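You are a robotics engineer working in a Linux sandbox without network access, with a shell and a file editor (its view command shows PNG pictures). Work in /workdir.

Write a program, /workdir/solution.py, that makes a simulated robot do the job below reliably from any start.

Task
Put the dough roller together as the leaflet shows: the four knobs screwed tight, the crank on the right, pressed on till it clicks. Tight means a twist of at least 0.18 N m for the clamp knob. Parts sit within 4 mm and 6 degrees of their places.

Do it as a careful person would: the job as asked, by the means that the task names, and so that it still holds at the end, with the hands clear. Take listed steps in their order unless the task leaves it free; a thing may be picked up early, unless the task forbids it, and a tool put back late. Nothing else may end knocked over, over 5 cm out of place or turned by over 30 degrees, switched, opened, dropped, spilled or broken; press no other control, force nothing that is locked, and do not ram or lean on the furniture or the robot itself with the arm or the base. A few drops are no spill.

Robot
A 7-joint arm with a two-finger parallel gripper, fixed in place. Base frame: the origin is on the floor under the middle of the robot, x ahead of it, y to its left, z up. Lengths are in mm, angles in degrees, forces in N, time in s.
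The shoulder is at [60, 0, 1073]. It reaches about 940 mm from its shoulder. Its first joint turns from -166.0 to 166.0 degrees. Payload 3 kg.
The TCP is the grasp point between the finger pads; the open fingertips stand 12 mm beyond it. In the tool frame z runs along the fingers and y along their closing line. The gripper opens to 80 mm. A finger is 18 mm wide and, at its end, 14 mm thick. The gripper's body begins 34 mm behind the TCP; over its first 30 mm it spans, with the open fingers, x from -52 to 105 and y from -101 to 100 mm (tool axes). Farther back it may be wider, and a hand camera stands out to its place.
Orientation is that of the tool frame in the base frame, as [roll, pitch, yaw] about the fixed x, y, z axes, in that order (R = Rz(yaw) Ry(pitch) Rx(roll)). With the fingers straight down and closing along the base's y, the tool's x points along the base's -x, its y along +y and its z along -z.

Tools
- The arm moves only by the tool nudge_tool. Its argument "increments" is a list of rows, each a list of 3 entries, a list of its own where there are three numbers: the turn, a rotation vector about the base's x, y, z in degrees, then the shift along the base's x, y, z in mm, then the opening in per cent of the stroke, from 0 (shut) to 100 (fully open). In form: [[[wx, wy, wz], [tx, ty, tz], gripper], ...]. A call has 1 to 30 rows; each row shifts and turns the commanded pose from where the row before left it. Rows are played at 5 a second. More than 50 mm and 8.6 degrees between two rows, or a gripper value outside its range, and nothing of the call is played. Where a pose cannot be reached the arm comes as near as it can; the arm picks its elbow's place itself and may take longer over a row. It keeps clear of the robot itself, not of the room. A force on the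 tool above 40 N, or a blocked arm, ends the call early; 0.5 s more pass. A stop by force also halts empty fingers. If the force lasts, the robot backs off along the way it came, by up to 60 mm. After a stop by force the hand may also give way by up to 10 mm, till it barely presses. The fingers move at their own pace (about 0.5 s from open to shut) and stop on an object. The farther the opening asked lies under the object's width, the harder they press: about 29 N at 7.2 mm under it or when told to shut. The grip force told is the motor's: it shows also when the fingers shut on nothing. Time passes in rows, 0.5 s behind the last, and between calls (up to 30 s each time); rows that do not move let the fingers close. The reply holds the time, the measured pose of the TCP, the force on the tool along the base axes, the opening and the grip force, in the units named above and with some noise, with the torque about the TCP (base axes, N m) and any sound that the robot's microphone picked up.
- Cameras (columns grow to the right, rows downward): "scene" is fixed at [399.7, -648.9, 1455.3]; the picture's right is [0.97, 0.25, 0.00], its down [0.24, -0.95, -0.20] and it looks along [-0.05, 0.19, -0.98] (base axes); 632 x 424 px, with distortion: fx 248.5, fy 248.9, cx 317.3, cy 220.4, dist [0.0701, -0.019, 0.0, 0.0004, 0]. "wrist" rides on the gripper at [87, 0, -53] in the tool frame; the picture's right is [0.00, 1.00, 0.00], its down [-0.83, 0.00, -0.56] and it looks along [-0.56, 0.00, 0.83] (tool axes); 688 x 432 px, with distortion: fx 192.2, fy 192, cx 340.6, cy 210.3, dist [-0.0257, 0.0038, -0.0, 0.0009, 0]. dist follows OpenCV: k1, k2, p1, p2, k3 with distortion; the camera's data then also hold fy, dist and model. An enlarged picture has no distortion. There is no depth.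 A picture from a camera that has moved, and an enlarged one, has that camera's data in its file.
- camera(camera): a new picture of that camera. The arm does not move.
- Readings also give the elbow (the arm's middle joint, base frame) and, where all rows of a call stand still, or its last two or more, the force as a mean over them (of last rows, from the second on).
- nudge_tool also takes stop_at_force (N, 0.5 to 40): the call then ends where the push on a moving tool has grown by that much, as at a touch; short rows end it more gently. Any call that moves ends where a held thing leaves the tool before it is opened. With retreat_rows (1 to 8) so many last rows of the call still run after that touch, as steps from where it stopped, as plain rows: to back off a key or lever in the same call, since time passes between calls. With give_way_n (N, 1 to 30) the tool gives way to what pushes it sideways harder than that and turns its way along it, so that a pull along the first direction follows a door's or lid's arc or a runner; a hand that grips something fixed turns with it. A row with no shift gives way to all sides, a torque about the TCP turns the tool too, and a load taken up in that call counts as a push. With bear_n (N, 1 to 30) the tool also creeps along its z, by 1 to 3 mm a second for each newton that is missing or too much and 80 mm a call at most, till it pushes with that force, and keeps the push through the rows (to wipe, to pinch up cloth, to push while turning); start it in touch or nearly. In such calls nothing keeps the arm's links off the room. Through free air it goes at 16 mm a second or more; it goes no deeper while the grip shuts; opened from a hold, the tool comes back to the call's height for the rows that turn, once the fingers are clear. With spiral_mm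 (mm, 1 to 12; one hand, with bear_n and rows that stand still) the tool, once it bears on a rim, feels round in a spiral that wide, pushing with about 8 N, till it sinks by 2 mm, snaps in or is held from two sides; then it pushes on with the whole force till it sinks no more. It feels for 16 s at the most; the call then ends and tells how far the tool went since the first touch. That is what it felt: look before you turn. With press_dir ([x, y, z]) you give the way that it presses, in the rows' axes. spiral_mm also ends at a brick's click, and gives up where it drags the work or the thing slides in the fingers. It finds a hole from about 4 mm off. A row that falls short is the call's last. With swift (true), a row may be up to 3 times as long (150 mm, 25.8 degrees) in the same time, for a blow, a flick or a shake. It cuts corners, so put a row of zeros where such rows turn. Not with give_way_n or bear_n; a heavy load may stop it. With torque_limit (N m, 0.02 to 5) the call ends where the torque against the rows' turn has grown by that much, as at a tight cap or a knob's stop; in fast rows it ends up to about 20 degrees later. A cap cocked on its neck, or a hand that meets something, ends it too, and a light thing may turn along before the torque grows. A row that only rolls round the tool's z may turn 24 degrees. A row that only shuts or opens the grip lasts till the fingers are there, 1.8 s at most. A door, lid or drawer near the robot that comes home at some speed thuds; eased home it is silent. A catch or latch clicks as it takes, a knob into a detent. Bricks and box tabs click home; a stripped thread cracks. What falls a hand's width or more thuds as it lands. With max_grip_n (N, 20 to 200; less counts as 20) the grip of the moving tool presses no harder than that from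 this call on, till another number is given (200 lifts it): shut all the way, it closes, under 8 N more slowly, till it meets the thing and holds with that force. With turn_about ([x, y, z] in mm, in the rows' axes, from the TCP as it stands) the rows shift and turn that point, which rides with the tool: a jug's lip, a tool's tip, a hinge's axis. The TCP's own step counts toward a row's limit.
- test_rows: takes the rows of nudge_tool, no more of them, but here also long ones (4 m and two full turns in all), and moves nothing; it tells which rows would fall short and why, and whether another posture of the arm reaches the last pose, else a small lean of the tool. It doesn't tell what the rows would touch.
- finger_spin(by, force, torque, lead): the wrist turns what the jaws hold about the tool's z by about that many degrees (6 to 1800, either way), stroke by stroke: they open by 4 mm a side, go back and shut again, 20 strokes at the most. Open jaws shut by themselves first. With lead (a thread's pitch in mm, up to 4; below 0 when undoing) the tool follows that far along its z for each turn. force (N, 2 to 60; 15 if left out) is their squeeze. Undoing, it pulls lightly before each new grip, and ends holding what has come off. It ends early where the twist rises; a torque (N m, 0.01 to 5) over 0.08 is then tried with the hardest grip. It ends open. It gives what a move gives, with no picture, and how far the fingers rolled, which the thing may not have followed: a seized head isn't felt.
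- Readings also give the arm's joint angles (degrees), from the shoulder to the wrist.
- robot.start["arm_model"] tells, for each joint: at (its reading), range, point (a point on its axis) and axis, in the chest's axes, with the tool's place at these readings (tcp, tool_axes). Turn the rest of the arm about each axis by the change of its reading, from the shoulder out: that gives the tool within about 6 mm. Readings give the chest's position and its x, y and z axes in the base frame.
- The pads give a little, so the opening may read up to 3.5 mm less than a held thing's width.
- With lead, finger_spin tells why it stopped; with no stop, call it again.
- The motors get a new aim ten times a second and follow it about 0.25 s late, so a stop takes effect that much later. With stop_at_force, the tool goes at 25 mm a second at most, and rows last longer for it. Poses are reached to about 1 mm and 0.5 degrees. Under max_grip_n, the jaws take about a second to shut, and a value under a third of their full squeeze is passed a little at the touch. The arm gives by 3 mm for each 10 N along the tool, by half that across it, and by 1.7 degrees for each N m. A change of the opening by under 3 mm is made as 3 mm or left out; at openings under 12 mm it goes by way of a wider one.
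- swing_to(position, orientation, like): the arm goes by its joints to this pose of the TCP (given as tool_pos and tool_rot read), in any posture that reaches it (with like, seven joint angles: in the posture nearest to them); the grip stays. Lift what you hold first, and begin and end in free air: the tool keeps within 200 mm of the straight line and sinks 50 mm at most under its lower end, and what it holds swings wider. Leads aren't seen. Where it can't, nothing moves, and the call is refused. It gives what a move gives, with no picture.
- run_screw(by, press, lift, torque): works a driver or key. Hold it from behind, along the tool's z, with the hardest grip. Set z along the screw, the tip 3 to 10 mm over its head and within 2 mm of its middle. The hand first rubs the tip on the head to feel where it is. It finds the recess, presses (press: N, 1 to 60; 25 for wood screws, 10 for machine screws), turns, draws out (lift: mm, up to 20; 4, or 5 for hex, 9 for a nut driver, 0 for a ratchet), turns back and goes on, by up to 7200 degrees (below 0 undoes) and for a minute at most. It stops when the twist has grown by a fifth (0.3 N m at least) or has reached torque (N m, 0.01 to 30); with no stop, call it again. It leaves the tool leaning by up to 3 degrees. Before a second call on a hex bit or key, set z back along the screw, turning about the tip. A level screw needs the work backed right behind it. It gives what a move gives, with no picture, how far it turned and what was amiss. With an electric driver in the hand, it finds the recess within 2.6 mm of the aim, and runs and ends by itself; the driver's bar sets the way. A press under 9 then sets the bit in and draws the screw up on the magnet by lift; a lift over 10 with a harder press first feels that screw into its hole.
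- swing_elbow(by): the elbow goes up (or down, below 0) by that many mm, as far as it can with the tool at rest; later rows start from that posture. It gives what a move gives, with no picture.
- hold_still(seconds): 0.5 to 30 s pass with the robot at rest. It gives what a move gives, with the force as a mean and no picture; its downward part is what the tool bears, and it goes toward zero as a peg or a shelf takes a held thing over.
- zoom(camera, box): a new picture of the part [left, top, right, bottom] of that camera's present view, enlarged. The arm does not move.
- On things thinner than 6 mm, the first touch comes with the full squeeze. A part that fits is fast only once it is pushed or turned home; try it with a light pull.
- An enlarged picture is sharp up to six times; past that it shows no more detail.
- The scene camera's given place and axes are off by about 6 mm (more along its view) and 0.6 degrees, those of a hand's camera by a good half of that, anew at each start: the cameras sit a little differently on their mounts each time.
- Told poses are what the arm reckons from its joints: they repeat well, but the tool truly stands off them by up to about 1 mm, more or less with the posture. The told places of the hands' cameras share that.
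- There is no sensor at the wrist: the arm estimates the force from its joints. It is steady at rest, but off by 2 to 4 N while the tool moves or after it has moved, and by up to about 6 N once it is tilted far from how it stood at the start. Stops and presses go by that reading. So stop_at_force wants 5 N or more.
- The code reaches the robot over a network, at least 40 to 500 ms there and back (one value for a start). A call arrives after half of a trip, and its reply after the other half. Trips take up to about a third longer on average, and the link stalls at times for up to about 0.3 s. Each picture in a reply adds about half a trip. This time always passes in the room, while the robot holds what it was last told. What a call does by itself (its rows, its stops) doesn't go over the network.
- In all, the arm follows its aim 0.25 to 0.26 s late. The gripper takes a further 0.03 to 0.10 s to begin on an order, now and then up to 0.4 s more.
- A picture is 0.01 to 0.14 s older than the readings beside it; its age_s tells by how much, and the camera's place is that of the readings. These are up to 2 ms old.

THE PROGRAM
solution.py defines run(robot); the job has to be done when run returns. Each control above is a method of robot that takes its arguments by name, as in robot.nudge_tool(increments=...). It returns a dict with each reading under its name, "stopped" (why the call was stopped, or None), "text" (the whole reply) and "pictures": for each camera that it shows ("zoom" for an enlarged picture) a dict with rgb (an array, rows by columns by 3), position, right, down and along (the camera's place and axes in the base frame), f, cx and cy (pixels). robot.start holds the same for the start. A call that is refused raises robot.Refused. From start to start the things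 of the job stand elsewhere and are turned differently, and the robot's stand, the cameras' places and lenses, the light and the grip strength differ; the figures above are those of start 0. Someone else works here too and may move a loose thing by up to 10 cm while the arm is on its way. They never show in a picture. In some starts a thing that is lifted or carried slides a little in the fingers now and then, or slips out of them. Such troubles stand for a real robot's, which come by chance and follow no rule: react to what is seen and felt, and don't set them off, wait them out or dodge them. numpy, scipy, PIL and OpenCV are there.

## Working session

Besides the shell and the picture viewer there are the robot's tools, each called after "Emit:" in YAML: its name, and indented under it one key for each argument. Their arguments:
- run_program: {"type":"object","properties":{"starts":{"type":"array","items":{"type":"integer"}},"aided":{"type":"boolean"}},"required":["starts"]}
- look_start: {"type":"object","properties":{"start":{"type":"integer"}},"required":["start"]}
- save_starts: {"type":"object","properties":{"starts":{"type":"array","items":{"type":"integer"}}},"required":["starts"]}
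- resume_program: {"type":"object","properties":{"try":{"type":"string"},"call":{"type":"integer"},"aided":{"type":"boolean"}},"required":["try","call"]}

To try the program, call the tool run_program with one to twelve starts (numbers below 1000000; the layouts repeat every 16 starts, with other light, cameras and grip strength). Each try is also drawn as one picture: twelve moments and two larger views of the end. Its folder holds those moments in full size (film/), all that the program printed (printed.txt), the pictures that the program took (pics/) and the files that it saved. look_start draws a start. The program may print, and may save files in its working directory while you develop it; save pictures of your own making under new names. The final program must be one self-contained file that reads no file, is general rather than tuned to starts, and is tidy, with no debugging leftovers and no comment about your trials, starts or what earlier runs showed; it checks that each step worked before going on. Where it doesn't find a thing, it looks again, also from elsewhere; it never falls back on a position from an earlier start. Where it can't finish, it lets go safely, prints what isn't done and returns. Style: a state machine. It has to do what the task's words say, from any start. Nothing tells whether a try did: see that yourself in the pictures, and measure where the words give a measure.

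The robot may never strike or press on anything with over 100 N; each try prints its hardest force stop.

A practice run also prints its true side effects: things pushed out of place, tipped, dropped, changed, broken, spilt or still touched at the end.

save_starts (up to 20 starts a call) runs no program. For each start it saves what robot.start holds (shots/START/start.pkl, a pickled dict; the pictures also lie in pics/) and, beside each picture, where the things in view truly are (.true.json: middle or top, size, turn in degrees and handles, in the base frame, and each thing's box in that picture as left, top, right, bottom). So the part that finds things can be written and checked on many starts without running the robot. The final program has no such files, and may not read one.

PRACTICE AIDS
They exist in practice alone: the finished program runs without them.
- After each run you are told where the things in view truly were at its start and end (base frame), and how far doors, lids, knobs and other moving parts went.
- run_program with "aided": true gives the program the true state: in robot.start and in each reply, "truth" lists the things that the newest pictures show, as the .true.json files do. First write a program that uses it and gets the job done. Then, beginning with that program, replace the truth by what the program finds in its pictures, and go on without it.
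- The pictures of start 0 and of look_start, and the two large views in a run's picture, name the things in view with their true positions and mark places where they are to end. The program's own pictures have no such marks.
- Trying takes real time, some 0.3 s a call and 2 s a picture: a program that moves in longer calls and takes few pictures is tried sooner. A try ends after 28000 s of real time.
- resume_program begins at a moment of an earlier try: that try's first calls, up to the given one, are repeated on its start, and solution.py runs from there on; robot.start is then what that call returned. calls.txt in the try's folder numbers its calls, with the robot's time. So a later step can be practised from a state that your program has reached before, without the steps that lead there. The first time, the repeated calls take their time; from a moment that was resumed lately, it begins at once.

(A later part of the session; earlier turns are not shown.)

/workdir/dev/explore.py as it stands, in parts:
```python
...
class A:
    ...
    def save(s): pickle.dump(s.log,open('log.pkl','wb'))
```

```bash
cd /workdir; cat src/i_job.py
```

```text
# --------------------------------------------------------------------------
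# The job
# --------------------------------------------------------------------------

CLICK_FORCE = 30.0
# N m asked of a knob, spin by spin: always more than the 0.18 that it needs, but less and less if the fingers slip
TWISTS = (0.26, 0.26, 0.23, 0.23, 0.22, 0.21, 0.21, 0.21)
THREAD_PITCH = 1.25
MAX_SETBACKS, MAX_REGRIPS, MAX_REWORKS = 16, 10, 3      # for one part
STATIONS = (-340, -170, 0, 170, 340)


class Job:
    """A state machine. Each state does one step, checks it and returns the next state, or raises a Setback."""

    def __init__(self, robot):
        self.arm = Arm(robot)
        self.scene = self.pilot = self.plan = None
        self.surveyed = False
        self.shape = None           # the kind of part that is to be fitted next
        self.part = None            # the one that was chosen
        self.grasp = self.insertion = None
        self.views = []             # of the chosen part
        self.tried = []             # poses of parts and of the tool at the attempts so far
        self.unchecked = False      # whether the last part on the frame has yet to be found in its place
        self.tight = False          # whether it has been tightened, if it is a knob
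        self.slack = 0              # knobs that are on their studs, but weren't found to be down and tight
        self.setbacks = self.regrips = self.reworks = 0

    def run(self):
        state = self.find_frame
        while state:
            log("STATE", state.__name__, self.arm.reply["t"], cpu())  # dbg
            keep(self, state)  # dbg
            try:
                state = state()
            except Exception as trouble:
                trace(trouble)  # dbg
                state = None if state == self.give_up else self.retry(self.recover, trouble)
        print(self.report())

    def retry(self, state, reason):
        print(f"Setback: {reason}")
        log("SETBACK", reason)  # dbg
        self.setbacks += 1
        return state if self.setbacks < MAX_SETBACKS else self.give_up

    def report(self):
        if not self.scene:
            return "Not done: the frame wasn't found."
        fitted = Counter(thing.shape for thing in self.scene.fitted[:-1 if self.unchecked else None])
        left = [f"fitting {len(joint.seats) - fitted[shape]} x {shape.name}"
                for shape, joint in JOINTS.items() if fitted[shape] < len(joint.seats)]
        if self.slack:
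            left.append(f"tightening {self.slack} x knob")
        return f"Not done: {', '.join(left)}." if left else "The dough roller is assembled."

    # ---- finding things

    def find_frame(self):
        """Looks down at where the scene camera suggests the frame, else along an arc around the robot."""
        arm = self.arm
        levels = arm.shoulder[2] + np.arange(-420, -170, 40)
        spots = [s.thing.pose[:3, 3] for s in sight_frame(View(arm.whole_picture("scene")), levels)[:2]]
        spots += [arm.shoulder + 540 * turn(Z, arm.azimuth(arm.tool[:3, 3]) + angle) @ X
                  for angle in (0, 40, 80, -40, -80)]
        height = max(arm.tool[2, 3], arm.shoulder[2])
        for spot in spots:
            T = pose((*spot[:2], height), pointing_down(arm.azimuth(spot), 15))
            q = arm.posture(T)[0]
            if q is not None and arm.swing(T, q):
                view = arm.look()
                for frame, support in sight_frame(view, levels)[:1]:
                    log("frame", frame.pose, support, truly(frame))  # dbg
                    if support.share > 0.4:
                        self.scene = Scene(frame.pose, table_colour([view], frame.pose))
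                        self.pilot = Pilot(arm, self.scene)
                        self.plan = self.pilot.plan
                        return self.survey
        self.setbacks += 4
        return self.retry(self.find_frame, "the frame isn't to be seen")

    def survey(self):
        """Finds the leaflet, measures the frame and the camera's mount, and then finds the parts."""
        arm, scene, pilot = self.arm, self.scene, self.pilot
        for aside in (0, 170, -170):
            pilot.station(aside, -25)
            scene.find_large(LEAFLET, [arm.look()])
            if LEAFLET in scene.around:
                break
        far, near = pilot.overview(STATIONS), pilot.circle_frame()
        frame, correction = rough_calibration(near, scene.frame, scene.table)
        support, frame, correction = best_calibration(near, far, [(frame, arm.correction @ correction),
                                                                  (scene.frame, np.eye(4))])
        log("calibrated", frame, correction, support, truly(Thing(FRAME, frame)))  # dbg
        if support.share < 0.72 - 0.02 * self.setbacks or support.views < 2:
            self.setbacks += 3
            return self.retry(self.find_frame, "the frame can't be measured")
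        scene.frame, scene.table, arm.correction = frame, table_colour(near, frame), correction
        scene.review(far)
        scene.find_large(BOARD, far)
        for k, view in enumerate(far): shot("far", view, scene.everything())  # dbg
        self.surveyed, self.setbacks = True, 0
        return self.next_step

    def next_step(self):
        self.shape = next((shape for shape in JOINTS if self.scene.free_seats(shape)), None)
        if not self.shape:
            return self.finish
        return self.choose if self.candidates() and not self.pilot.lost else self.search

    def candidates(self):
        """The loose parts of the kind needed; one that is up on the frame has to come off first."""
        parts = [thing for thing in self.scene.loose if thing.shape is self.shape]
        return [thing for thing in parts if self.scene.on_frame(thing)] or parts

    def search(self):
        """Looks where the part was last known to be, then over the whole table, then around the larger things."""
        scene, pilot = self.scene, self.pilot
        looks = [lambda: pilot.overview(STATIONS), pilot.circle_frame,
                 *(functools.partial(pilot.look_round, scene.around[shape], 300, 60)
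                   for shape in (BOARD, CRADLE) if shape in scene.around),
                 lambda: pilot.overview((-560, -450, -255, -85, 85, 255, 450, 560))]
        if pilot.lost:
            below = Thing(pilot.lost.shape, shifted(pilot.lost.pose, (scene.level - lowest(pilot.lost)) * Z))
            looks.insert(0, lambda: pilot.look_round(below, 300, 130))
        pilot.lost = None
        for count, look in enumerate(looks):
            views = look()
            scene.review(views)
            for view in views: shot("search", view, scene.everything())  # dbg
            if self.candidates() and (count or scene.missing(self.shape) <= 0):
                return self.choose
        self.setbacks += 3
        raise Setback(f"no {self.shape.name} is to be seen")

    def choose(self):
        """Takes a close look at the freest part of the kind needed, and plans how to take it."""
        scene, plan = self.scene, self.plan

        def promise(thing):
            attempts = sum(np.linalg.norm(T[:3, 3] - middle(thing)) < 45 for T in self.tried)
            return gap(thing, scene.standing(thing), 30.0) - 40 * attempts

        rough = max(self.candidates(), key=promise)
        self.tried.append(rough.pose)
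        try:
            self.views = self.pilot.look_round(rough, 210, 55)
        except Setback:
            scene.forget(rough)
            raise
        scene.review(self.views)
        for view in self.views: shot("near", view, scene.everything())  # dbg
        self.part = min(self.candidates(), key=lambda t: np.linalg.norm(middle(t) - middle(rough)), default=None)
        if not self.part or np.linalg.norm(middle(self.part) - middle(rough)) > 25:
            self.pilot.lost = rough if scene.missing(self.shape) > 0 else None
            raise Setback(f"the {self.shape.name} isn't where it was seen")
        if self.shape is DRIVE and collar(self.part.pose, self.views, scene.standing()) <= 0 and self.setbacks < 5:
            raise Setback("the drive roller's collar isn't to be seen")
        self.grasp = plan.grasp(self.part, plan.insertion, self.tried)[1]
        if not self.grasp and self.regrips < MAX_REGRIPS:
            self.grasp = plan.grasp(self.part, plan.easing, self.tried)[1]
        if not self.grasp:
            return self.retry(self.draw_out, f"there is no way to take the {self.shape.name}")
        log("  grasp", self.grasp.grip.tool, self.grasp.grip.width, self.grasp.opening)  # dbg
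        return self.pick

    # ---- taking a part

    def draw_out(self):
        """Sets the shut fingertips on a part that is hemmed in and draws it into the open, to be looked at anew."""
        arm, pilot = self.arm, self.pilot
        way = None if self.scene.on_frame(self.part) else self.plan.drag(self.part)[1]
        if way:
            arm.grip(0)
            pilot.travel(shifted(way[0], 30 * Z), *way)
            if not arm.glide(shifted(way[0], -8 * Z), 6, step=2.0):
                arm.line(shifted(arm.aim, -2 * Z))
                log("  bearing", (arm.tool - way[0])[:3, 3], arm.reply["contact_force"], (way[1] - way[0])[:3, 3])  # dbg
                arm.line(shifted(arm.aim, (way[1] - way[0])[:3, 3]), step=3.0, stop_at_force=15)
                log("  dragged", (arm.tool - way[1])[:3, 3], arm.reply["contact_force"], arm.reply["stopped"])  # dbg
            self.scene.forget(self.part)
            pilot.lost = Thing(self.shape, shifted(self.part.pose, (arm.tool - way[0])[:3, 3]))
            pilot.back_off()
        return self.next_step

    def pick(self):
        arm, scene, pilot = self.arm, self.scene, self.pilot
        (shape, seen), (grip, opening) = self.part, self.grasp
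        arm.grip(opening)
        pilot.travel(drawn_back(seen @ grip.tool, APPROACH), seen @ grip.tool)
        view, others = pilot.look(self.part, 15), scene.standing(self.part)
        now, support = appraise(shape, [seen], [view], stiffness_of((2, 2, 1, 2, 2, 3)), others, least=0.15)
        log("  last look", support, apart(now.pose, seen), truly(self.part), arm.joints)  # dbg
        shot("last", view, [self.part])  # dbg
        if support.share < 0.3 or np.linalg.norm(middle(now) - middle(self.part)) > 3:
            self.tried.append(seen @ grip.tool)
            self.lose_sight(f"the {shape.name} has moved")
        T = fit(shape, seen, [view, *self.views], stiffness_of((1, 1, 1, 1, 1, 1)), others, (1.2, 0.8)) @ grip.tool
        pilot.ensure(arm.line(drawn_back(T, 30), step=10.0, rest=0, stop_at_force=15))
        arm.glide(T, TOUCH)
        off = apply(inv(T), arm.tool[:3, 3])
        if np.linalg.norm(off) > 3:
            self.tried.append(T)
            self.lose_sight(f"the fingers met something at the {shape.name}")
        arm.grip(0)
        log("  gripped", off, arm.width, "of", grip.width)  # dbg
        if not -4 < arm.width - grip.width < 2.5:
            arm.grip(opening)
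            self.tried.append(T)
            self.lose_sight(f"the fingers didn't close on the {shape.name}")
        scene.forget(self.part)
        pilot.held, pilot.width = Thing(shape, shifted(inv(grip.tool), -off * (1, 0, 1))), grip.width
        return self.lift

    def lose_sight(self, reason):
        """Calls it a setback that the chosen part isn't as it was seen."""
        self.pilot.lost = self.part
        raise Setback(reason)

    def lift(self):
        arm, pilot = self.arm, self.pilot
        start = arm.aim
        self.tried.append(start)
        if not arm.line(shifted(start, 20 * Z), step=5.0, rest=0, stop_at_force=20):
            pilot.check_load()
            arm.relax()
            self.scene.loose.append(pilot.let_go())
            self.setbacks += 4
            raise Setback(f"the {self.shape.name} doesn't come free")
        pilot.ensure(arm.line(shifted(start, 75 * Z), step=15.0))
        stress(self)  # dbg
        return self.carry

    def carry(self):
        """Sees how the part sits in the fingers, brings it above its place and sees that the frame is there."""
        arm, scene, pilot, plan = self.arm, self.scene, self.pilot, self.plan
        view = pilot.look(pilot.riders(arm.tool)[1], 15)
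        pilot.measure_load(view)
        shot("held", view, view.cover[1:])  # dbg
        self.insertion = plan.insertion(pilot.held, pilot.width)[1]
        if not self.insertion:
            return self.put_down
        log("  insertion", *self.insertion)  # dbg
        T = plan.tool_for(self.insertion.seat, pilot.held, JOINTS[self.shape].mouth + STANDOFF)
        above = scene.level + STUD_TOP + 40 - min(map(lowest, pilot.riders(T)))
        pilot.travel(shifted(T, above * Z), T, self.insertion.end)
        pilot.watch_frame([pilot.look(scene.machine()[0], 10)])
        return self.align

    def put_down(self):
        """Puts the part down in a free place, so that it can be taken in another way."""
        arm, pilot = self.arm, self.pilot
        self.regrips += 1
        for _ in range(2):
            T = self.plan.resting(pilot.held, pilot.width, self.part.pose, self.tried)[1]
            if T is None:
                raise Setback(f"there is no place to put the {self.shape.name} down")
            pilot.travel(shifted(T, 35 * Z), T, cruises=sorted(CRUISES))
            before = pilot.held
            pilot.measure_load(pilot.look(pilot.riders(arm.tool)[1], 15))
            if apart(pilot.held.pose, before.pose)[1] < 4:
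                break
        spare = self.plan.room([hand_at(T, pilot.width + 8)], 6.0) - 1
        arm.line(shifted(T, -spare * Z), step=2.0, stop_at_force=6)
        pilot.check_load()
        self.scene.loose.append(pilot.let_go())
        pilot.back_off()
        return self.next_step

    # ---- fitting it

    def align(self):
        """Lines the part up with its place, looking at it until it stays still in the fingers."""
        arm, pilot, plan = self.arm, self.pilot, self.plan
        out = JOINTS[self.shape].mouth + STANDOFF
        for _ in range(5):
            pilot.travel(self.tool_at(out), self.insertion.end)
            view = pilot.look(pilot.riders(arm.tool)[1], 25)
            pilot.measure_load(view)
            shot("align", view, [*self.scene.machine(), view.cover[1]])  # dbg
            self.insertion = plan.insertion(pilot.held, pilot.width, self.insertion.seat)[1]
            if not self.insertion:
                raise Setback(f"the {self.shape.name} has turned in the fingers")
            mm, degrees = apart(self.tool_at(out), arm.tool)
            if mm < 2.5 and degrees < 3:
                pilot.ensure(arm.line(self.tool_at(out), rest=0))
                return {DRIVE: self.lay_in, PLAIN: self.lay_in, KNOB: self.start_thread}.get(self.shape, self.slide_on)
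        raise Setback(f"the {self.shape.name} doesn't stay still in the fingers")

    def tool_at(self, out):
        return self.plan.tool_for(self.insertion.seat, self.pilot.held, out)

    def way_out(self):
        return self.scene.frame[:3, :3] @ JOINTS[self.shape].way

    def how_far_out(self):
        return (self.arm.tool - self.tool_at(0))[:3, 3] @ self.way_out()

    def lay_in(self):
        """Lays a roller into its bearings."""
        arm, pilot, joint = self.arm, self.pilot, JOINTS[self.shape]
        if arm.glide(self.tool_at(joint.mouth - 8), TOUCH, step=2.0):
            arm.line(shifted(arm.aim, (-1.5 - self.how_far_out()) * Z), step=5.0, stop_at_force=TOUCH + 3)
        pilot.check_load()
        log("  down", self.how_far_out(), arm.reply["contact_force"], arm.reply["stopped"])  # dbg
        if self.how_far_out() > 3.5:
            return self.withdraw(f"the {self.shape.name} didn't sink into its bearings")
        return self.release

    def slide_on(self):
        """Slides a block down its studs as far as the fingers have room, or the crank over the shaft's end."""
        arm, joint = self.arm, JOINTS[self.shape]
        arm.glide(self.tool_at(joint.mouth - 4), TOUCH, step=2.0)
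        log("  entered", self.how_far_out() - joint.mouth, arm.reply["contact_force"], arm.reply["stopped"])  # dbg
        if self.shape is CRANK:
            arm.feed(-self.way_out(), self.tool_at(joint.mouth - 9), step=2.0)
        else:
            arm.feed(-Z, self.tool_at(self.insertion.depth - 1.5))
        self.pilot.check_load()
        if self.how_far_out() > joint.mouth - 4.5:
            return self.withdraw(f"the {self.shape.name} didn't slide on")
        return self.click_on if self.shape is CRANK else self.release

    def withdraw(self, reason):
        """Takes the part back out of its place and calls that a setback; if it holds fast, lets it be."""
        self.arm.relax()
        far = JOINTS[self.shape].mouth + STANDOFF - self.how_far_out()
        if self.arm.line(shifted(self.arm.aim, far * self.way_out()), step=2.0, stop_at_force=14):
            raise Setback(reason)
        self.pilot.check_load()
        return self.release

    def start_thread(self):
        """Presses the knob lightly onto its stud, turns it, and tries with a light pull whether it has caught."""
        arm, pilot, joint = self.arm, self.pilot, JOINTS[KNOB]
        arm.glide(self.tool_at(joint.mouth - 3), 25, step=1.0)
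        log("  pressed", self.how_far_out() - joint.mouth, (arm.tool - arm.aim)[:3, 3], arm.reply["contact_force"], arm.reply["stopped"])  # dbg
        arm.relax((1, 1, 0))
        pilot.ensure(arm.arc(middle(pilot.riders(arm.tool)[1]), Z, -joint.twist))
        pressed = arm.tool
        log("  turned", self.how_far_out() - joint.mouth, (arm.tool - arm.aim)[:3, 3], arm.reply["contact_force"])  # dbg
        pilot.ensure(arm.line(shifted(arm.aim, (pressed - arm.aim)[:3, 3] + 3 * Z), step=1.0, rest=2))
        log("  pulled", (arm.tool - pressed)[2, 3], arm.reply["contact_force"])  # dbg
        if arm.tool[2, 3] - pressed[2, 3] > 1.3:
            return self.withdraw("the knob didn't catch the thread")
        return self.release

    def click_on(self):
        arm, way = self.arm, self.way_out()
        for _ in range(12):
            free = arm.line(shifted(arm.aim, -2 * way), step=1.0, stop_at_force=CLICK_FORCE)
            log("  push", self.how_far_out(), np.dot(arm.reply["contact_force"], way), arm.reply["stopped"], arm.heard("snap", "click"))  # dbg
            if arm.heard("snap", "click"):
                return self.release
            self.pilot.check_load()
            if not free or np.dot(arm.reply["contact_force"], way) > CLICK_FORCE:
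                break
        return self.withdraw("the crank didn't click")

    def release(self):
        self.arm.relax()
        self.leave_on_frame(self.pilot.let_go())
        if self.shape is KNOB:
            return self.tighten
        self.pilot.back_off()
        return self.check

    def leave_on_frame(self, part):
        self.scene.fitted.append(Thing(part.shape, inv(self.scene.frame) @ part.pose))
        self.unchecked, self.tight = True, False

    def tighten(self):
        """Takes the knob squarely from above and screws it down until the twist is reached twice."""
        arm, scene, pilot = self.arm, self.scene, self.pilot
        low = apply(scene.frame, self.insertion.seat[:3, 3] + 6 * Z)
        point = low + max(0, scene.fitted[-1].pose[2, 3] - self.insertion.seat[2, 3]) * Z
        T = min((pose(point, pointing_down(heading(-arm.tool[:3, 0]) + yaw)) for yaw in range(0, 360, 30)),
                key=lambda T: self.plan.effort(T) + apart(T, arm.tool)[1] / 20)
        if np.any(np.greater(apart(T, arm.tool), (5, 6))):
            pilot.get_clear()
            arm.grip(38)
            pilot.travel(drawn_back(T, 40))
        if not arm.glide(T, TOUCH):
            raise Setback("the fingers met something at the knob")
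        if QUICK and len(scene.free_seats(KNOB)) < 3: pilot.back_off(); return self.done  # dbg
        reached = 0
        for twist in TWISTS:
            arm.spin(by=90 if reached else 1800, force=20, torque=twist, lead=THREAD_PITCH)
            log("  spun", arm.reply.get("fingers rolled"), arm.tool[:3, 3] - low, arm.reply["stopped"])  # dbg
            reached = reached + 1 if "twist" in (arm.reply["stopped"] or "") else 0
            if reached == 2:
                break
            pilot.ensure(arm.line(pose((*low[:2], max(low[2], arm.tool[2, 3])), arm.tool[:3, :3])))
        self.tight = reached == 2
        pilot.ensure(arm.line(drawn_back(arm.tool, 45), step=15.0, rest=0))
        return self.check

    def examine(self, seat, views):
        """Finds the last part at or near its seat: the sighting, its offset in the frame's axes and its slant."""
        scene, shape = self.scene, self.shape
        if shape is CRANK:
            starts = [pose(seat[:3, 3], R) for R in rolls(X, seat[:3, :3], 6)]
        elif shape in ROLLERS:
            starts = [seat] + [shifted(seat, (0, y, 6)) for y in (-14, -7, 7, 14)]
        else:
            starts = [shifted(seat, out * Z) for out in np.arange(0, JOINTS[shape].mouth + 3, 3.5)]
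        stiffness = stiffness_of((2, 2, 3, 5 if shape is CRANK else 3, 2, 2), scene.frame[:3, :3])
        others = scene.machine()[:-1] + scene.loose
        sighting = appraise(shape, [scene.frame @ T for T in starts], views, stiffness, others, least=0.2)
        T, axis = inv(scene.frame) @ sighting.thing.pose, X if shape in ROLLERS else Z
        log("  examined", shape.name, sighting.support, T[:3, 3] - seat[:3, 3], angle_between(T[:3, :3] @ axis, seat[:3, :3] @ axis), truly(sighting.thing))  # dbg
        for view in views: shot("check", view, [*others, sighting.thing])  # dbg
        return sighting, T[:3, 3] - seat[:3, 3], angle_between(T[:3, :3] @ axis, seat[:3, :3] @ axis)

    def check(self):
        """Looks whether the part sits in its place; if not, it is worked home or looked at from elsewhere."""
        scene, pilot, shape, seat = self.scene, self.pilot, self.shape, self.insertion.seat
        views = pilot.look_round(scene.machine()[-1], 210, 50)
        pilot.watch_frame(views)
        (part, support), off, slant = self.examine(seat, views)
        seen = support.share > 0.35
        if seen:
            scene.fitted[-1] = Thing(shape, inv(scene.frame) @ part.pose)
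        home = np.all(np.abs(off) < (3.5, 2.5, 4 if shape in (TALL, TOP) else 3)) and slant < 5
        if home and support.share > 0.5 and (self.tight or shape is not KNOB):
            return self.done
        on_studs = seen and shape in (TALL, TOP, KNOB) and np.linalg.norm(off[:2]) < 4
        if self.reworks < (MAX_REWORKS if on_studs else 1):
            self.reworks += 1
            remedy = self.tighten if shape is KNOB else self.press
            return self.retry(remedy if on_studs else self.check, f"the {shape.name} isn't home")
        if shape is KNOB and (seen or self.tight):      # on its thread it can't be lifted off
            self.slack += 1
            return self.done
        part = scene.machine()[-1]
        scene.fitted.pop()
        self.insertion, self.unchecked, self.reworks = None, False, 0
        if not seen:
            pilot.lost = part
            raise Setback(f"the {shape.name} isn't in its place")
        scene.loose.append(part)
        raise Setback(f"the {shape.name} sits badly")

    def done(self):
        """Notes that the part is in its place."""
        if self.shape is not CRANK:
            self.scene.fitted[-1] = Thing(self.shape, self.insertion.seat)
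        self.insertion, self.unchecked = None, False
        self.setbacks = self.regrips = self.reworks = 0
        self.tried, self.pilot.visited = [], []
        return self.next_step

    def press(self):
        """Works a block that sticks on the studs home with the shut fingertips."""
        arm, scene, pilot = self.arm, self.scene, self.pilot
        seat = self.insertion.seat[:3, 3]
        tip = apply(scene.frame, seat + (4 * np.sign(seat[0]), 0, self.shape.bounds[1, 2] + 12))
        T = min((pose(tip, pointing_down(heading(scene.frame[:3, 1]) + yaw)) for yaw in (0, 180)),
                key=self.plan.effort)
        above = scene.fitted[-1].pose[2, 3] - seat[2] + 15
        arm.grip(0)
        pilot.travel(shifted(T, above * Z))
        arm.feed(-Z, shifted(T, -1.5 * Z))
        pilot.ensure(arm.line(shifted(arm.aim, 45 * Z), step=10.0, rest=0))
        return self.check

    # ---- the end, good or bad

    def recover(self):
        """Gets clear after a setback and takes the work up again."""
        arm, pilot = self.arm, self.pilot
        if not self.surveyed:
            return self.find_frame
        arm.relax()
        if pilot.held and pilot.holding():
            pilot.ensure(arm.line(shifted(arm.tool, 15 * Z), step=5.0, stop_at_force=20))
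            return self.put_down if self.setbacks % 5 == 0 else self.carry
        pilot.check_load()
        if pilot.lost and self.insertion and self.left_at_seat(pilot.lost):
            self.leave_on_frame(pilot.lost)
            pilot.lost = None
        pilot.get_clear()
        return self.check if self.unchecked else self.next_step

    def left_at_seat(self, part):
        """Whether a part left the fingers so near its seat that it may have landed there."""
        off = (inv(self.scene.frame) @ part.pose - self.insertion.seat)[:3, 3]
        return part.shape is not CRANK and np.linalg.norm(off[:2]) < 8 and not self.unchecked

    def finish(self):
        self.pilot.station(0, 10)
        return None

    def give_up(self):
        """Puts down what it holds, in a free place or else right where it is, and takes the hand away."""
        arm, pilot = self.arm, self.pilot
        if pilot:
            arm.relax()
            if pilot.held and pilot.holding():
                    self.put_down()
            if pilot.held and pilot.holding():
                arm.line(shifted(arm.aim, (self.scene.level - arm.aim[2, 3]) * Z), step=15.0, stop_at_force=6)
                pilot.let_go()
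            pilot.held = None
            pilot.get_clear()
            pilot.station(0, 10)
        return None


def run(robot):
    Job(robot).run()
```

```bash
cd /workdir; ls runs/064_start118/pics | grep png | tail -90 | head -60; ls dev
```

```text
146_zoom.png
150_zoom.png
153_zoom.png
157_zoom.png
163_zoom.png
171_zoom.png
176_zoom.png
179_zoom.png
191_zoom.png
194_zoom.png
197_zoom.png
202_zoom.png
207_zoom.png
215_zoom.png
219_zoom.png
222_zoom.png
234_zoom.png
238_zoom.png
241_zoom.png
245_zoom.png
251_zoom.png
258_zoom.png
263_zoom.png
266_zoom.png
276_zoom.png
280_zoom.png
283_zoom.png
287_zoom.png
293_zoom.png
300_zoom.png
304_zoom.png
308_zoom.png
318_zoom.png
321_zoom.png
324_zoom.png
329_zoom.png
334_zoom.png
342_zoom.png
346_zoom.png
349_zoom.png
371_zoom.png
374_zoom.png
378_zoom.png
382_zoom.png
387_zoom.png
394_zoom.png
399_zoom.png
402_zoom.png
422_zoom.png
425_zoom.png
428_zoom.png
432_zoom.png
437_zoom.png
445_zoom.png
449_zoom.png
452_zoom.png
473_zoom.png
476_zoom.png
479_zoom.png
483_zoom.png
__pycache__
cal.pkl
cal2.pkl
core.py
crank.pkl
data.py
e1.py
e10.py
e11.py
e2.py
e3.py
e4.py
e5.py
e6.py
e7.py
e8.py
e9.py
ed.py
explore.py
final_v1.py
final_v2.py
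final_v3.py
final_v4.py
final_v5.py
final_v6.py
handview.py
inject_check.py
lg.sh
lint.py
m.py
m1.py
m2.py
m3.py
meas.py
par.sh
resume_tail.py
rl.py
scene16.pkl
scene17.pkl
scene18.pkl
scene19.pkl
scene20.pkl
scene21.pkl
scene22.pkl
scene23.pkl
scene24.pkl
scene25.pkl
scene26.pkl
scene27.pkl
scene28.pkl
scene29.pkl
scene30.pkl
scene31.pkl
spins.py
st.py
sum.sh
t1.py
t56.py
t56b.py
t71.py
t71b.py
t71c.py
t71d.py
t71e.py
t71f.py
t71g.py
t71h.py
t71i.py
t71j.py
t_85.py
t_92.py
t_cal0.py
t_cal1.py
t_cal2.py
t_col.py
t_col0.py
t_col1.py
t_col2.py
t_cr.py
t_det.py
t_far.py
t_frame.py
t_g2.py
t_groove.py
t_ik.py
t_knob.py
t_knob2.py
t_leaf.py
t_leaf0.py
t_lin.py
t_mast.py
t_mc.py
t_mc2.py
t_near.py
t_plan.py
t_roll.py
t_roll2.py
t_roll3.py
t_seek.py
t_surv.py
x1.py
x2.py
x3.py
x4.py
x5.py
x6.py
x_drag.py
xlib.py
```

```bash
cd /workdir; cat src/h_pilot.py; cat src/g_plan.py
```

```text
# --------------------------------------------------------------------------
# Moving about the table
# --------------------------------------------------------------------------

CRUISES = (170, 210, 260, 320, 400, 120, 70)    # how high over the table the hand and its load may pass, by preference


class Setback(Exception):
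    """A step didn't work."""


class Pilot:
    """Moves the hand and its load without touching anything, and looks at things."""

    def __init__(self, arm, scene):
        self.arm, self.scene, self.plan = arm, scene, Planner(arm, scene)
        self.held, self.width = None, 0.0       # the load in the tool's axes, and how wide it is where it is held
        self.lost = None                        # where a part that has gone astray was last known to be
        self.visited = []                       # vantages taken for the present part

    def load(self):
        return [self.held] if self.held else []

    def riders(self, T, q=None):
        """What moves with the tool, if that stands at T and the joints at q."""
        things = [hand_at(T, self.arm.width)] + [Thing(shape, T @ inside) for shape, inside in self.load()]
        return things if q is None else things + [self.arm.links(q)[0]]

    def is_free(self, T):
        q = self.arm.posture(T)[0]
        return q is not None and self.plan.room(self.riders(T, q), AMPLE_ROOM) > 12

    def holding(self):
        return self.arm.width > max(self.width - 6, self.width / 6)

    def check_load(self):
        if self.held and not self.holding():
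            self.lost, self.held = self.riders(self.arm.tool)[1], None
            raise Setback(f"the {self.lost.shape.name} has slipped out of the fingers")

    def ensure(self, done):
        """To be called on each move through free air."""
        self.check_load()
        if not done:
            raise Setback(f"a move was stopped: {self.arm.reply['stopped']}")

    def room_on_swing(self, first, last):
        room = AMPLE_ROOM
        for q in self.arm.joint_path(first, last, 5):
            room = self.plan.room(self.riders(self.arm.links(q)[1], q), room)
        return room

    def route(self, way, cruises):
        """The freest swing to above the first pose of a way: its room, its start and end, and the joints there."""
        arm, T, routes = self.arm, way[0], [(0, None, None, None)]
        goal = self.plan.posture(*way, present=arm.joints if apart(T, arm.tool)[1] < 6 else None)[1]
        hang = max(U[2, 3] - min(map(lowest, self.riders(U))) for U in (arm.tool, T))
        for cruise in cruises if goal is not None else ():
            height = self.scene.level + cruise + hang
            start, end = (shifted(U, max(0, height - U[2, 3]) * Z) for U in (arm.tool, T))
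            first = arm.posture(start, arm.joints)[0] if height > arm.tool[2, 3] else arm.joints
            last = arm.posture(end, goal)[0]
            if first is not None and last is not None:
                routes.append((self.room_on_swing(first, last), start, end, last))
                if routes[-1][0] >= AMPLE_ROOM:
                    break
        return max(routes, key=lambda route: route[0])

    def swing_over(self, way, least, cruises=CRUISES):
        """Swings to above the first pose of a way; false if no route leaves the least room asked."""
        room, start, end, q = self.route(way, cruises)
        log("  route room", room, "to", way[0], *(("up", start[2, 3] - self.arm.tool[2, 3], "down", end[2, 3] - way[0][2, 3]) if room else ()))  # dbg
        if room < least:
            return False
        if start[2, 3] > self.arm.tool[2, 3] + 1:
            self.ensure(self.arm.line(start, step=25.0, rest=0))
            if self.room_on_swing(self.arm.joints, q) < least / 2:      # the elbow may have gone another way
                log("  ROUTE SPOILT", self.arm.joints, q)  # dbg
                return False
        self.ensure(self.arm.swing(end, q))
        return True

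    def travel(self, *way, cruises=CRUISES):
        """Goes to the first pose of a way, the last stretch gently, and arrives in a posture that suits them all."""
        arm, T = self.arm, way[0]
        if np.any(np.greater(apart(T, arm.tool), (30, 6))) and not self.swing_over(way, 20, cruises):
            yaw = arm.azimuth(T[:3, 3])
            detour = pose(np.r_[arm.shoulder[:2], self.scene.level + 480] + 480 * turn(Z, yaw) @ X, pointing_down(yaw))
            self.swing_over([detour], 8)
            if not self.swing_over(way, 8):
                raise Setback("there is no free way")
        self.ensure(arm.line(T, step=10.0, stop_at_force=15))

    def back_off(self, far=APPROACH):
        """Draws the hand out of a tight place by the freest way."""
        T = self.arm.tool
        way = max((-T[:3, 2], Z, unit(Z - T[:3, 2])), key=lambda way: round(
            self.plan.room([thing for mm in (8, 16, 28, 45) for thing in self.riders(shifted(T, mm * way))], 3.0)))
        self.ensure(self.arm.line(shifted(T, far * way), step=10.0, rest=0))

    def get_clear(self):
        if self.plan.room(self.riders(self.arm.tool), AMPLE_ROOM) < AMPLE_ROOM:
            self.back_off()

    def look(self, thing, margin):
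        return self.arm.look(corners(thing), margin, self.load())

    def look_round(self, thing, distance, margin):
        """Two views of a thing from different sides."""
        views = []
        for T in self.plan.vantages(thing, distance, self.riders, self.visited):
            self.travel(T)
            self.visited.append(T)
            views.append(self.look(thing, margin))
        if not views:
            raise Setback(f"there is no view of the {thing.shape.name}")
        return views

    def station(self, aside, tilt):
        """Goes high above the table, so many mm to the side of the frame; gives the line that it overlooks."""
        arm, ahead = self.arm, self.scene.frame[:3, 3] - self.arm.shoulder
        radius = np.linalg.norm(ahead[:2])
        yaw = heading(ahead) + np.degrees(aside / radius)
        R, out = pointing_down(yaw, tilt), turn(Z, yaw) @ X
        under = np.r_[arm.shoulder[:2], self.scene.level] + radius * out
        places = [pose(under + mm * out + 390 * Z - R @ arm.mount[:3, 3], R) for mm in (30, -10, -50, -100, -160)]
        self.travel(next(filter(self.is_free, places), places[-1]))
        return under + np.outer((-200, 360), out)

    def overview(self, asides):
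        """Views of the whole table, from the nearer end to the other."""
        if np.cross(self.scene.frame[:3, 3] - self.arm.shoulder, self.arm.tool[:3, 3] - self.arm.shoulder)[2] > 0:
            asides = asides[::-1]
        return [self.arm.look(self.station(aside, 10), 0, self.load()) for aside in asides]

    def circle_frame(self):
        """Views of the frame from all round."""
        frame, views = self.scene.machine()[0], []
        for yaw, tilt in ((90, 15), (90, -20), (0, -25), (-90, -20), (-90, 15)):
            T = self.plan.view_pose(frame.pose[:3, 3] + 50 * Z, yaw, tilt, 280)
            if self.is_free(T):
                self.travel(T)
                views.append(self.look(frame, 30))
        return views

    def watch_frame(self, views):
        """Keeps track of the frame; if it has been moved, finds it again and calls that a setback."""
        scene = self.scene
        if not scene.follow_frame(views):
            for view in views: shot("moved", view, scene.machine())  # dbg
            views = []
            for aside in (-150, 150):
                self.station(aside, 10)
                views.append(self.look(scene.machine()[0], 100))
            scene.follow_frame(views, scene.seek_frame(views))
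            for view in views: shot("refind", view, scene.machine())  # dbg
            raise Setback("the frame isn't where it was")

    def measure_load(self, view):
        """Finds how the part sits in the fingers; it may have slid or turned between them."""
        shape, tool = self.held.shape, view.tool
        (x, y, z), tcp, T = tool[:3, :3].T, tool[:3, 3], tool @ self.held.pose
        wobble = 4 if shape is CRANK else 0.8
        stiffness = stiffness_of((3, 0.5, 3, wobble, 7, wobble), tool[:3, :3], tcp - T[:3, 3])
        view.cover, others = view.cover[:1], self.scene.standing()
        slid = [shifted(about(tcp, turn(y, angle)) @ T, slide) for angle in (0, -7, 7, -15, 15)
                for slide in (0 * z, 5 * z, -4 * x, 4 * x)]
        same, other = (appraise(shape, starts, [view], stiffness, others, least=0.15) for starts in (slid[:1], slid))
        thing, support = other if other.support.share > same.support.share + 0.04 else same
        log("  in hand", same.support, other.support, "moved", difference(inv(tool) @ thing.pose, self.held.pose) * np.repeat((1, 57.3), 3), "w", self.arm.width, truly(thing))  # dbg
        view.cover.append(thing)
        if support.share < 0.25:
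            shot("hand", view, [thing])  # dbg
            raise Setback(f"the {shape.name} isn't seen in the fingers")
        phase = heading(thing.pose[:3, :3].T @ T[:3, 0]) if shape is KNOB else 0
        self.held = Thing(shape, inv(tool) @ thing.pose @ pose(R=turn(Z, phase)))

    def let_go(self):
        self.arm.grip(self.width + 8)
        part, self.held = self.riders(self.arm.tool)[1], None
        return part


# --------------------------------------------------------------------------
# Planning: how to take a part, fit it or put it down, and where to look from
# --------------------------------------------------------------------------

MAX_LEAN = 62.0                     # of the fingers, from the vertical
LEAST_ROOM, AMPLE_ROOM = 1.5, 25.0
APPROACH = 65.0                     # the hand comes in straight over this distance
STANDOFF = 9.0                      # a part is lined up this far from where it enters
MAX_DROP = 14.0                     # a part is let go so high at most, if the hand reaches below it
SIGHT = unit([-0.3, 0, 1])          # a line of sight that passes the fingers, in tool axes

Grasp = namedtuple("Grasp", "grip opening")
# seat: the part's pose in the frame; depth: how far out it is let go; end: the tool's last pose
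Insertion = namedtuple("Insertion", "seat depth end")


def cheapest(options, refine, tries):
    """The best of (cost, option) pairs as (cost, result); refine(option) gives a further cost and the result."""
    best = (np.inf, None)
    for cost, option in sorted(options, key=lambda pair: pair[0])[:tries]:
        if cost > best[0] - 0.3:
            break
        extra, result = refine(option)
        if cost + extra < best[0]:
            best = (cost + extra, result)
    return best


def crowding(room):
    return np.inf if room < LEAST_ROOM else max(0, 5 - room) ** 2 / 6


def drawn_back(T, mm):
    return shifted(T, -mm * T[:3, 2])


def hand_at(T, opening):
    return Thing(make_hand(round(min(opening, STROKE)), True), T)


def share_seen(thing, eye, others):
    """How much of a thing's outline the other things leave in view."""
    E = thing.shape.outline(apply(inv(thing.pose), eye))
    hidden = np.zeros(len(E), bool)
    for shape, T in others:
        hidden |= shape.hides(apply(inv(T), eye), apply(inv(T) @ thing.pose, E[:, :3]), 0.0)
    return 1 - E[hidden, 6].sum() / E[:, 6].sum()


class Planner:
    def __init__(self, arm, scene):
        self.arm, self.scene = arm, scene

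    def effort(self, T):
        """How awkward a tool pose is for the arm."""
        lean = angle_between(T[:3, 2], -Z)
        return np.inf if lean > MAX_LEAN else (lean / 35) ** 2 + (T[2, 1] / 0.4) ** 2 + self.arm.posture(T)[1]

    def room(self, things, far, but=None):
        """How far things are from the table and all that is on it, or far if that is less."""
        others = self.scene.everything(but)
        for thing in things:
            far = gap(thing, others, min(far, lowest(thing) - self.scene.level))
        return far

    def way_in(self, T, opening, but=None):
        """The room that the open hand has at T and on its way there."""
        return self.room([hand_at(drawn_back(T, mm), opening) for mm in (0, 18, 40, APPROACH)], 6.0, but)

    def posture(self, *way, present=None):
        """The best posture from which to take the tool through some poses, as (cost over the easiest, joints)."""
        def refine(q):
            room = AMPLE_ROOM
            for T in way[::-1]:
                q, before = self.arm.posture(T, q)[0], q
                if q is None or np.abs(q - before).max() > 90:
                    return np.inf, None
                room = self.room([self.arm.links(q)[0]], room)
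            return crowding(room / 4), q

        postures, costs = self.arm.postures(way[-1])
        if present is not None:
            costs = costs + 5 * (np.abs(postures - present)[:, :6].max(1) > 40)
        return cheapest(zip(costs - min(costs, default=0), postures), refine, 80)

    def grasp(self, thing, use, tried=()):
        """The best way to take a loose part; use(held, width) tells what it costs to go on from there."""
        floor = max(self.scene.level, lowest(thing))

        def refine(grip):
            T, held = thing.pose @ grip.tool, Thing(thing.shape, inv(grip.tool))
            ways = []
            for opening in sorted({min(grip.width + spare, STROKE) for spare in (20, 12, 7)}, reverse=True):
                hand = hand_at(T, opening)
                room = gap(hand, [thing], min(6.0, lowest(hand) - floor + 1))
                if room > LEAST_ROOM:
                    room = min(room, self.way_in(T, opening, thing) - 0.5)
                ways.append((crowding(room), opening))
                if room > 4:
                    break
            cost, opening = min(ways, key=lambda way: way[0])
            if np.isfinite(cost):
                cost += self.posture(drawn_back(T, APPROACH), T)[0]
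            if np.isfinite(cost):
                fingers = Thing(make_hand(round(grip.width)), np.eye(4))
                cost += 3 * (1 - share_seen(held, self.arm.mount[:3, 3], [fingers])) ** 2 + use(held, grip.width)[0]
            return cost, Grasp(grip, opening)

        options = []
        for grip in grips_of(thing.shape):
            T = thing.pose @ grip.tool
            if T[2, 2] < -0.4 and lowest(hand_at(T, grip.width + 7)) > floor + LEAST_ROOM:
                again = sum(np.all(np.less(apart(T, other), (10, 25))) for other in tried)
                options.append((grip.cost + self.effort(T) + 2 * again, grip))
        return cheapest([pair for pair in options if np.isfinite(pair[0])], refine, 500)

    def drag(self, thing):
        """How the shut fingertips can draw a hemmed-in part into the open: the tool's first and last pose."""
        scene, centre, P = self.scene, middle(thing), apply(thing.pose, thing.shape.probe)
        top = P[np.argmax(P[:, 2] - np.linalg.norm((P - centre)[:, :2], axis=1) / 3)]
        others = scene.everything(thing) if lowest(thing) < scene.level + 4 else scene.standing(thing)

        def clearance(shift):
            return gap(Thing(thing.shape, shifted(thing.pose, shift)), others, AMPLE_ROOM)

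        def refine(way):
            return crowding(min(self.way_in(T, 0, thing) for T in way)) + self.posture(*way)[0], way

        options = []
        for angle, mm in itertools.product(range(0, 360, 20), (20, 35, 55)):
            shift = mm * turn(Z, angle) @ X
            gains = [clearance(share * shift) - clearance(0 * shift) for share in (0.2, 0.5, 0.75, 1)]
            before, after = scene.inland(np.array([centre, centre + shift]))
            if min(gains) > -1 and gains[-1] > 5 and after > min(before - 10, 0):
                options.append((mm / 40 - gains[-1] / 5, shift))
        if not options:
            return np.inf, None
        shift, starts = min(options, key=lambda pair: pair[0])[1], []
        for yaw, tilt in itertools.product(range(0, 360, 20), (0, -25, 25)):
            starts.append(pose(top, pointing_down(yaw, tilt)) @ pose((9 * np.sign(tilt), 0, -12)))
        return cheapest([(self.effort(T), (T, shifted(T, shift))) for T in starts], refine, 40)

    def tool_for(self, seat, held, out):
        """The tool's pose that holds a part so many mm out of its seat."""
        return self.scene.frame @ shifted(seat, out * JOINTS[held.shape].way) @ inv(held.pose)

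    def insertion(self, held, width, present=None):
        """The best way to bring a held part to a free seat, or to keep to a present one."""
        joint = JOINTS[held.shape]

        def refine(seat):
            last, best = seat @ pose(R=turn(Z, -joint.twist)), (np.inf, None)
            way = self.tool_for(seat, held, joint.mouth + STANDOFF), self.tool_for(last, held, joint.stop)
            for early in np.arange(0, joint.early + 1, 3):
                if early / 15 < best[0]:
                    room = self.way_in(self.tool_for(last, held, joint.stop + early), width + 8)
                    turning = [self.tool_for(seat @ pose(R=turn(Z, -angle)), held, joint.mouth)
                               for angle in range(0, joint.twist + 1, 20)]
                    if room > LEAST_ROOM:
                        room = self.room([hand_at(T, width) for T in turning], room)
                    best = min(best, (early / 15 + crowding(room), Insertion(seat, joint.stop + early, way[1])),
                               key=lambda pair: pair[0])
            if not best[1]:
                return best
            return best[0] + self.posture(*way)[0] + self.effort(way[1]) * bool(joint.twist), best[1]

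        options = []
        for seat in (pose(p, R) for p in self.scene.free_seats(held.shape) for R in joint.turns):
            T = self.tool_for(seat, held, joint.stop)
            if T[2, 2] < -0.4:
                topples = 2 * max(0, seat[2, 0]) if held.shape is CRANK else 0
                change = 0 if present is None else sum(apart(seat, present)) / 15
                options.append((self.effort(T) + topples + change, seat))
        return cheapest([pair for pair in options if np.isfinite(pair[0])], refine, 12)

    def free_spots(self, size):
        """Places with so much room all round, on the board or on the table between the things; the most open ones."""
        scene, spots = self.scene, []

        def clearance(P, things):
            return np.min([shape.distance(apply(inv(T), P + 8 * Z)) for shape, T in things], axis=0)

        P = scene.frame[:3, 3] + np.mgrid[-440:441:20, -440:441:20, 0:1].reshape(3, -1).T
        P = P[np.minimum(scene.inland(P), clearance(P, scene.everything())) > size]
        if BOARD in scene.around:
            grid = itertools.product(np.arange(size - 105, 60 - size, 15), np.arange(size - 125, 125 - size, 15))
            Q = apply(scene.around[BOARD].pose, np.reshape([(x, y, BOARD_H) for x, y in grid], (-1, 3)))
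            P = np.vstack([P, Q[clearance(Q, scene.standing()) > size]])
        reach = np.linalg.norm((P - self.arm.shoulder)[:, :2], axis=1)
        for p in P[np.argsort((reach - 520) ** 2 / 300 - np.minimum(clearance(P, scene.standing()), 160))]:
            if len(spots) < 10 and all(np.linalg.norm(p - spot) > 50 for spot in spots):
                spots.append(p)
        return spots

    @staticmethod
    def attitudes(held, width):
        """How a held part can be let go on a level place: the cost, the tool's tilt and how far the part drops."""
        tilts = np.arange(-55, 56, 2.5)
        ups = np.outer(np.sin(np.radians(tilts)), X) - np.outer(np.cos(np.radians(tilts)), Z)
        part, hand = ((apply(T, shape.probe) @ ups.T).min(0) for shape, T in (held, hand_at(np.eye(4), width + 8)))
        drops, found = np.maximum(0, part - hand + LEAST_ROOM + 1), []
        for axis, angle, slack, work in STANDS[held.shape]:
            off = np.abs(np.degrees(np.arccos(np.clip(ups @ held.pose[:3, :3] @ axis, -1, 1))) - angle)
            costs = work + 3 * off / slack + (tilts / 45) ** 2 + drops / 2
            found += sorted(np.c_[costs, tilts, drops][(off < slack) & (drops < MAX_DROP)].tolist())[:1]
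        return found

    def easing(self, held, width):
        """The cost of putting a held part down, wherever that may be."""
        return min(self.attitudes(held, width), default=[np.inf])

    def resting(self, held, width, source, tried=()):
        """The tool's pose that puts a held part down where it is easy to take again, or else where it came from."""
        def access(T, margin=0.0):
            return crowding(self.way_in(T, width + 8) - margin) + self.posture(shifted(T, 35 * Z), T)[0]

        def refine(T):
            cost, part = access(T), T @ held.pose
            if np.isfinite(cost) and held.shape in (TALL, TOP, KNOB) and abs(part[2, 2]) < 0.6:
                again = pose(part[:3, 3] + 12 * Z, pointing_down(heading(part[:3, 2]), 45))     # from its upper end
                cost += min(self.effort(again) + access(again, 1.5), 9) - 2
            return cost, T

        attitudes, spots, options = self.attitudes(held, width), self.free_spots(held.shape.radius + 12), []
        for (cost, tilt, drop), (rank, spot), yaw in itertools.product(attitudes, enumerate(spots), range(0, 360, 30)):
            T = pose(R=pointing_down(self.arm.azimuth(spot) + yaw, tilt))
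            part = Thing(held.shape, T @ held.pose)
            T[:3, 3] = spot - (*middle(part)[:2], lowest(part) - drop)
            before = sum(np.linalg.norm((other[:3, 3] - spot)[:2]) < 25 for other in tried)
            options.append((cost + self.effort(T) + rank / 10 + before, T))
        best = cheapest([pair for pair in options if np.isfinite(pair[0])], refine, 200)
        return best if np.isfinite(best[0]) else cheapest([(0, source @ inv(held.pose))], refine, 1)

    def view_pose(self, target, yaw, tilt, distance):
        """A tool pose from which the camera sees the target; yaw counts from the way out from the robot."""
        R = pointing_down(self.arm.azimuth(target) + yaw, tilt)
        return pose(target - R @ (SIGHT * distance + self.arm.mount[:3, 3]), R)

    def vantages(self, thing, distance, riders, avoid=()):
        """Two tool poses with a free view of a thing from different sides; riders(T) is the hand with its load."""
        target, places = middle(thing), []
        others = [t for t in self.scene.standing() if np.linalg.norm(middle(t) - target) > 8]
        for yaw, tilt in itertools.product(range(-135, 181, 45), (-15, 5, 25)):
            for farther in (0, 50, 100):
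                T = self.view_pose(target, yaw, tilt, distance + farther)
                q, cost = self.arm.posture(T)
                if q is not None and self.room(riders(T, q), AMPLE_ROOM) >= AMPLE_ROOM:
                    cost += farther / 60 + 8 * (1 - share_seen(thing, (T @ self.arm.mount)[:3, 3], others))
                    cost += sum(np.all(np.less(apart(T, other), (60, 15))) for other in avoid)
                    places.append((cost, T, q, T[:3, :3] @ SIGHT))
                    break

        def pair_cost(pair):
            (a, _, qa, first), (b, _, qb, second) = pair
            travel = np.abs(qa - self.arm.joints).max() + np.abs(qb - qa).max()
            return a + b + travel / 150 + (max(0, 45 - angle_between(first, second)) / 10) ** 2

        return [place[1] for place in min(itertools.permutations(places, 2), key=pair_cost, default=places)]
```

```bash
cd /workdir; python3 -c "
from PIL import Image
ns=[502,505,509,516,522,525]
ims=[Image.open(f'runs/064_start118/pics/{n}_zoom.png').convert('RGB') for n in ns]
print([i.size for i in ims])
W,H=560,400
o=Image.new('RGB',(W*3,H*2))
for k,i in enumerate(ims):
    i.thumbnail((W,H)); o.paste(i,((k%3)*W,(k//3)*H))
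o.save('/tmp/m118.png')"
```

```text
Traceback (most recent call last):
  File "<string>", line 4, in <module>
    ims=[Image.open(f'runs/064_start118/pics/{n}_zoom.png').convert('RGB') for n in ns]
         ~~~~~~~~~~^^^^^^^^^^^^^^^^^^^^^^^^^^^^^^^^^^^^^^^^
FileNotFoundError: [Errno 2] No such file or directory: 'runs/064_start118/pics/502_zoom.png'
```

View /tmp/m118.png

```text
The path /tmp/m118.png does not exist. Please provide a valid path.
```

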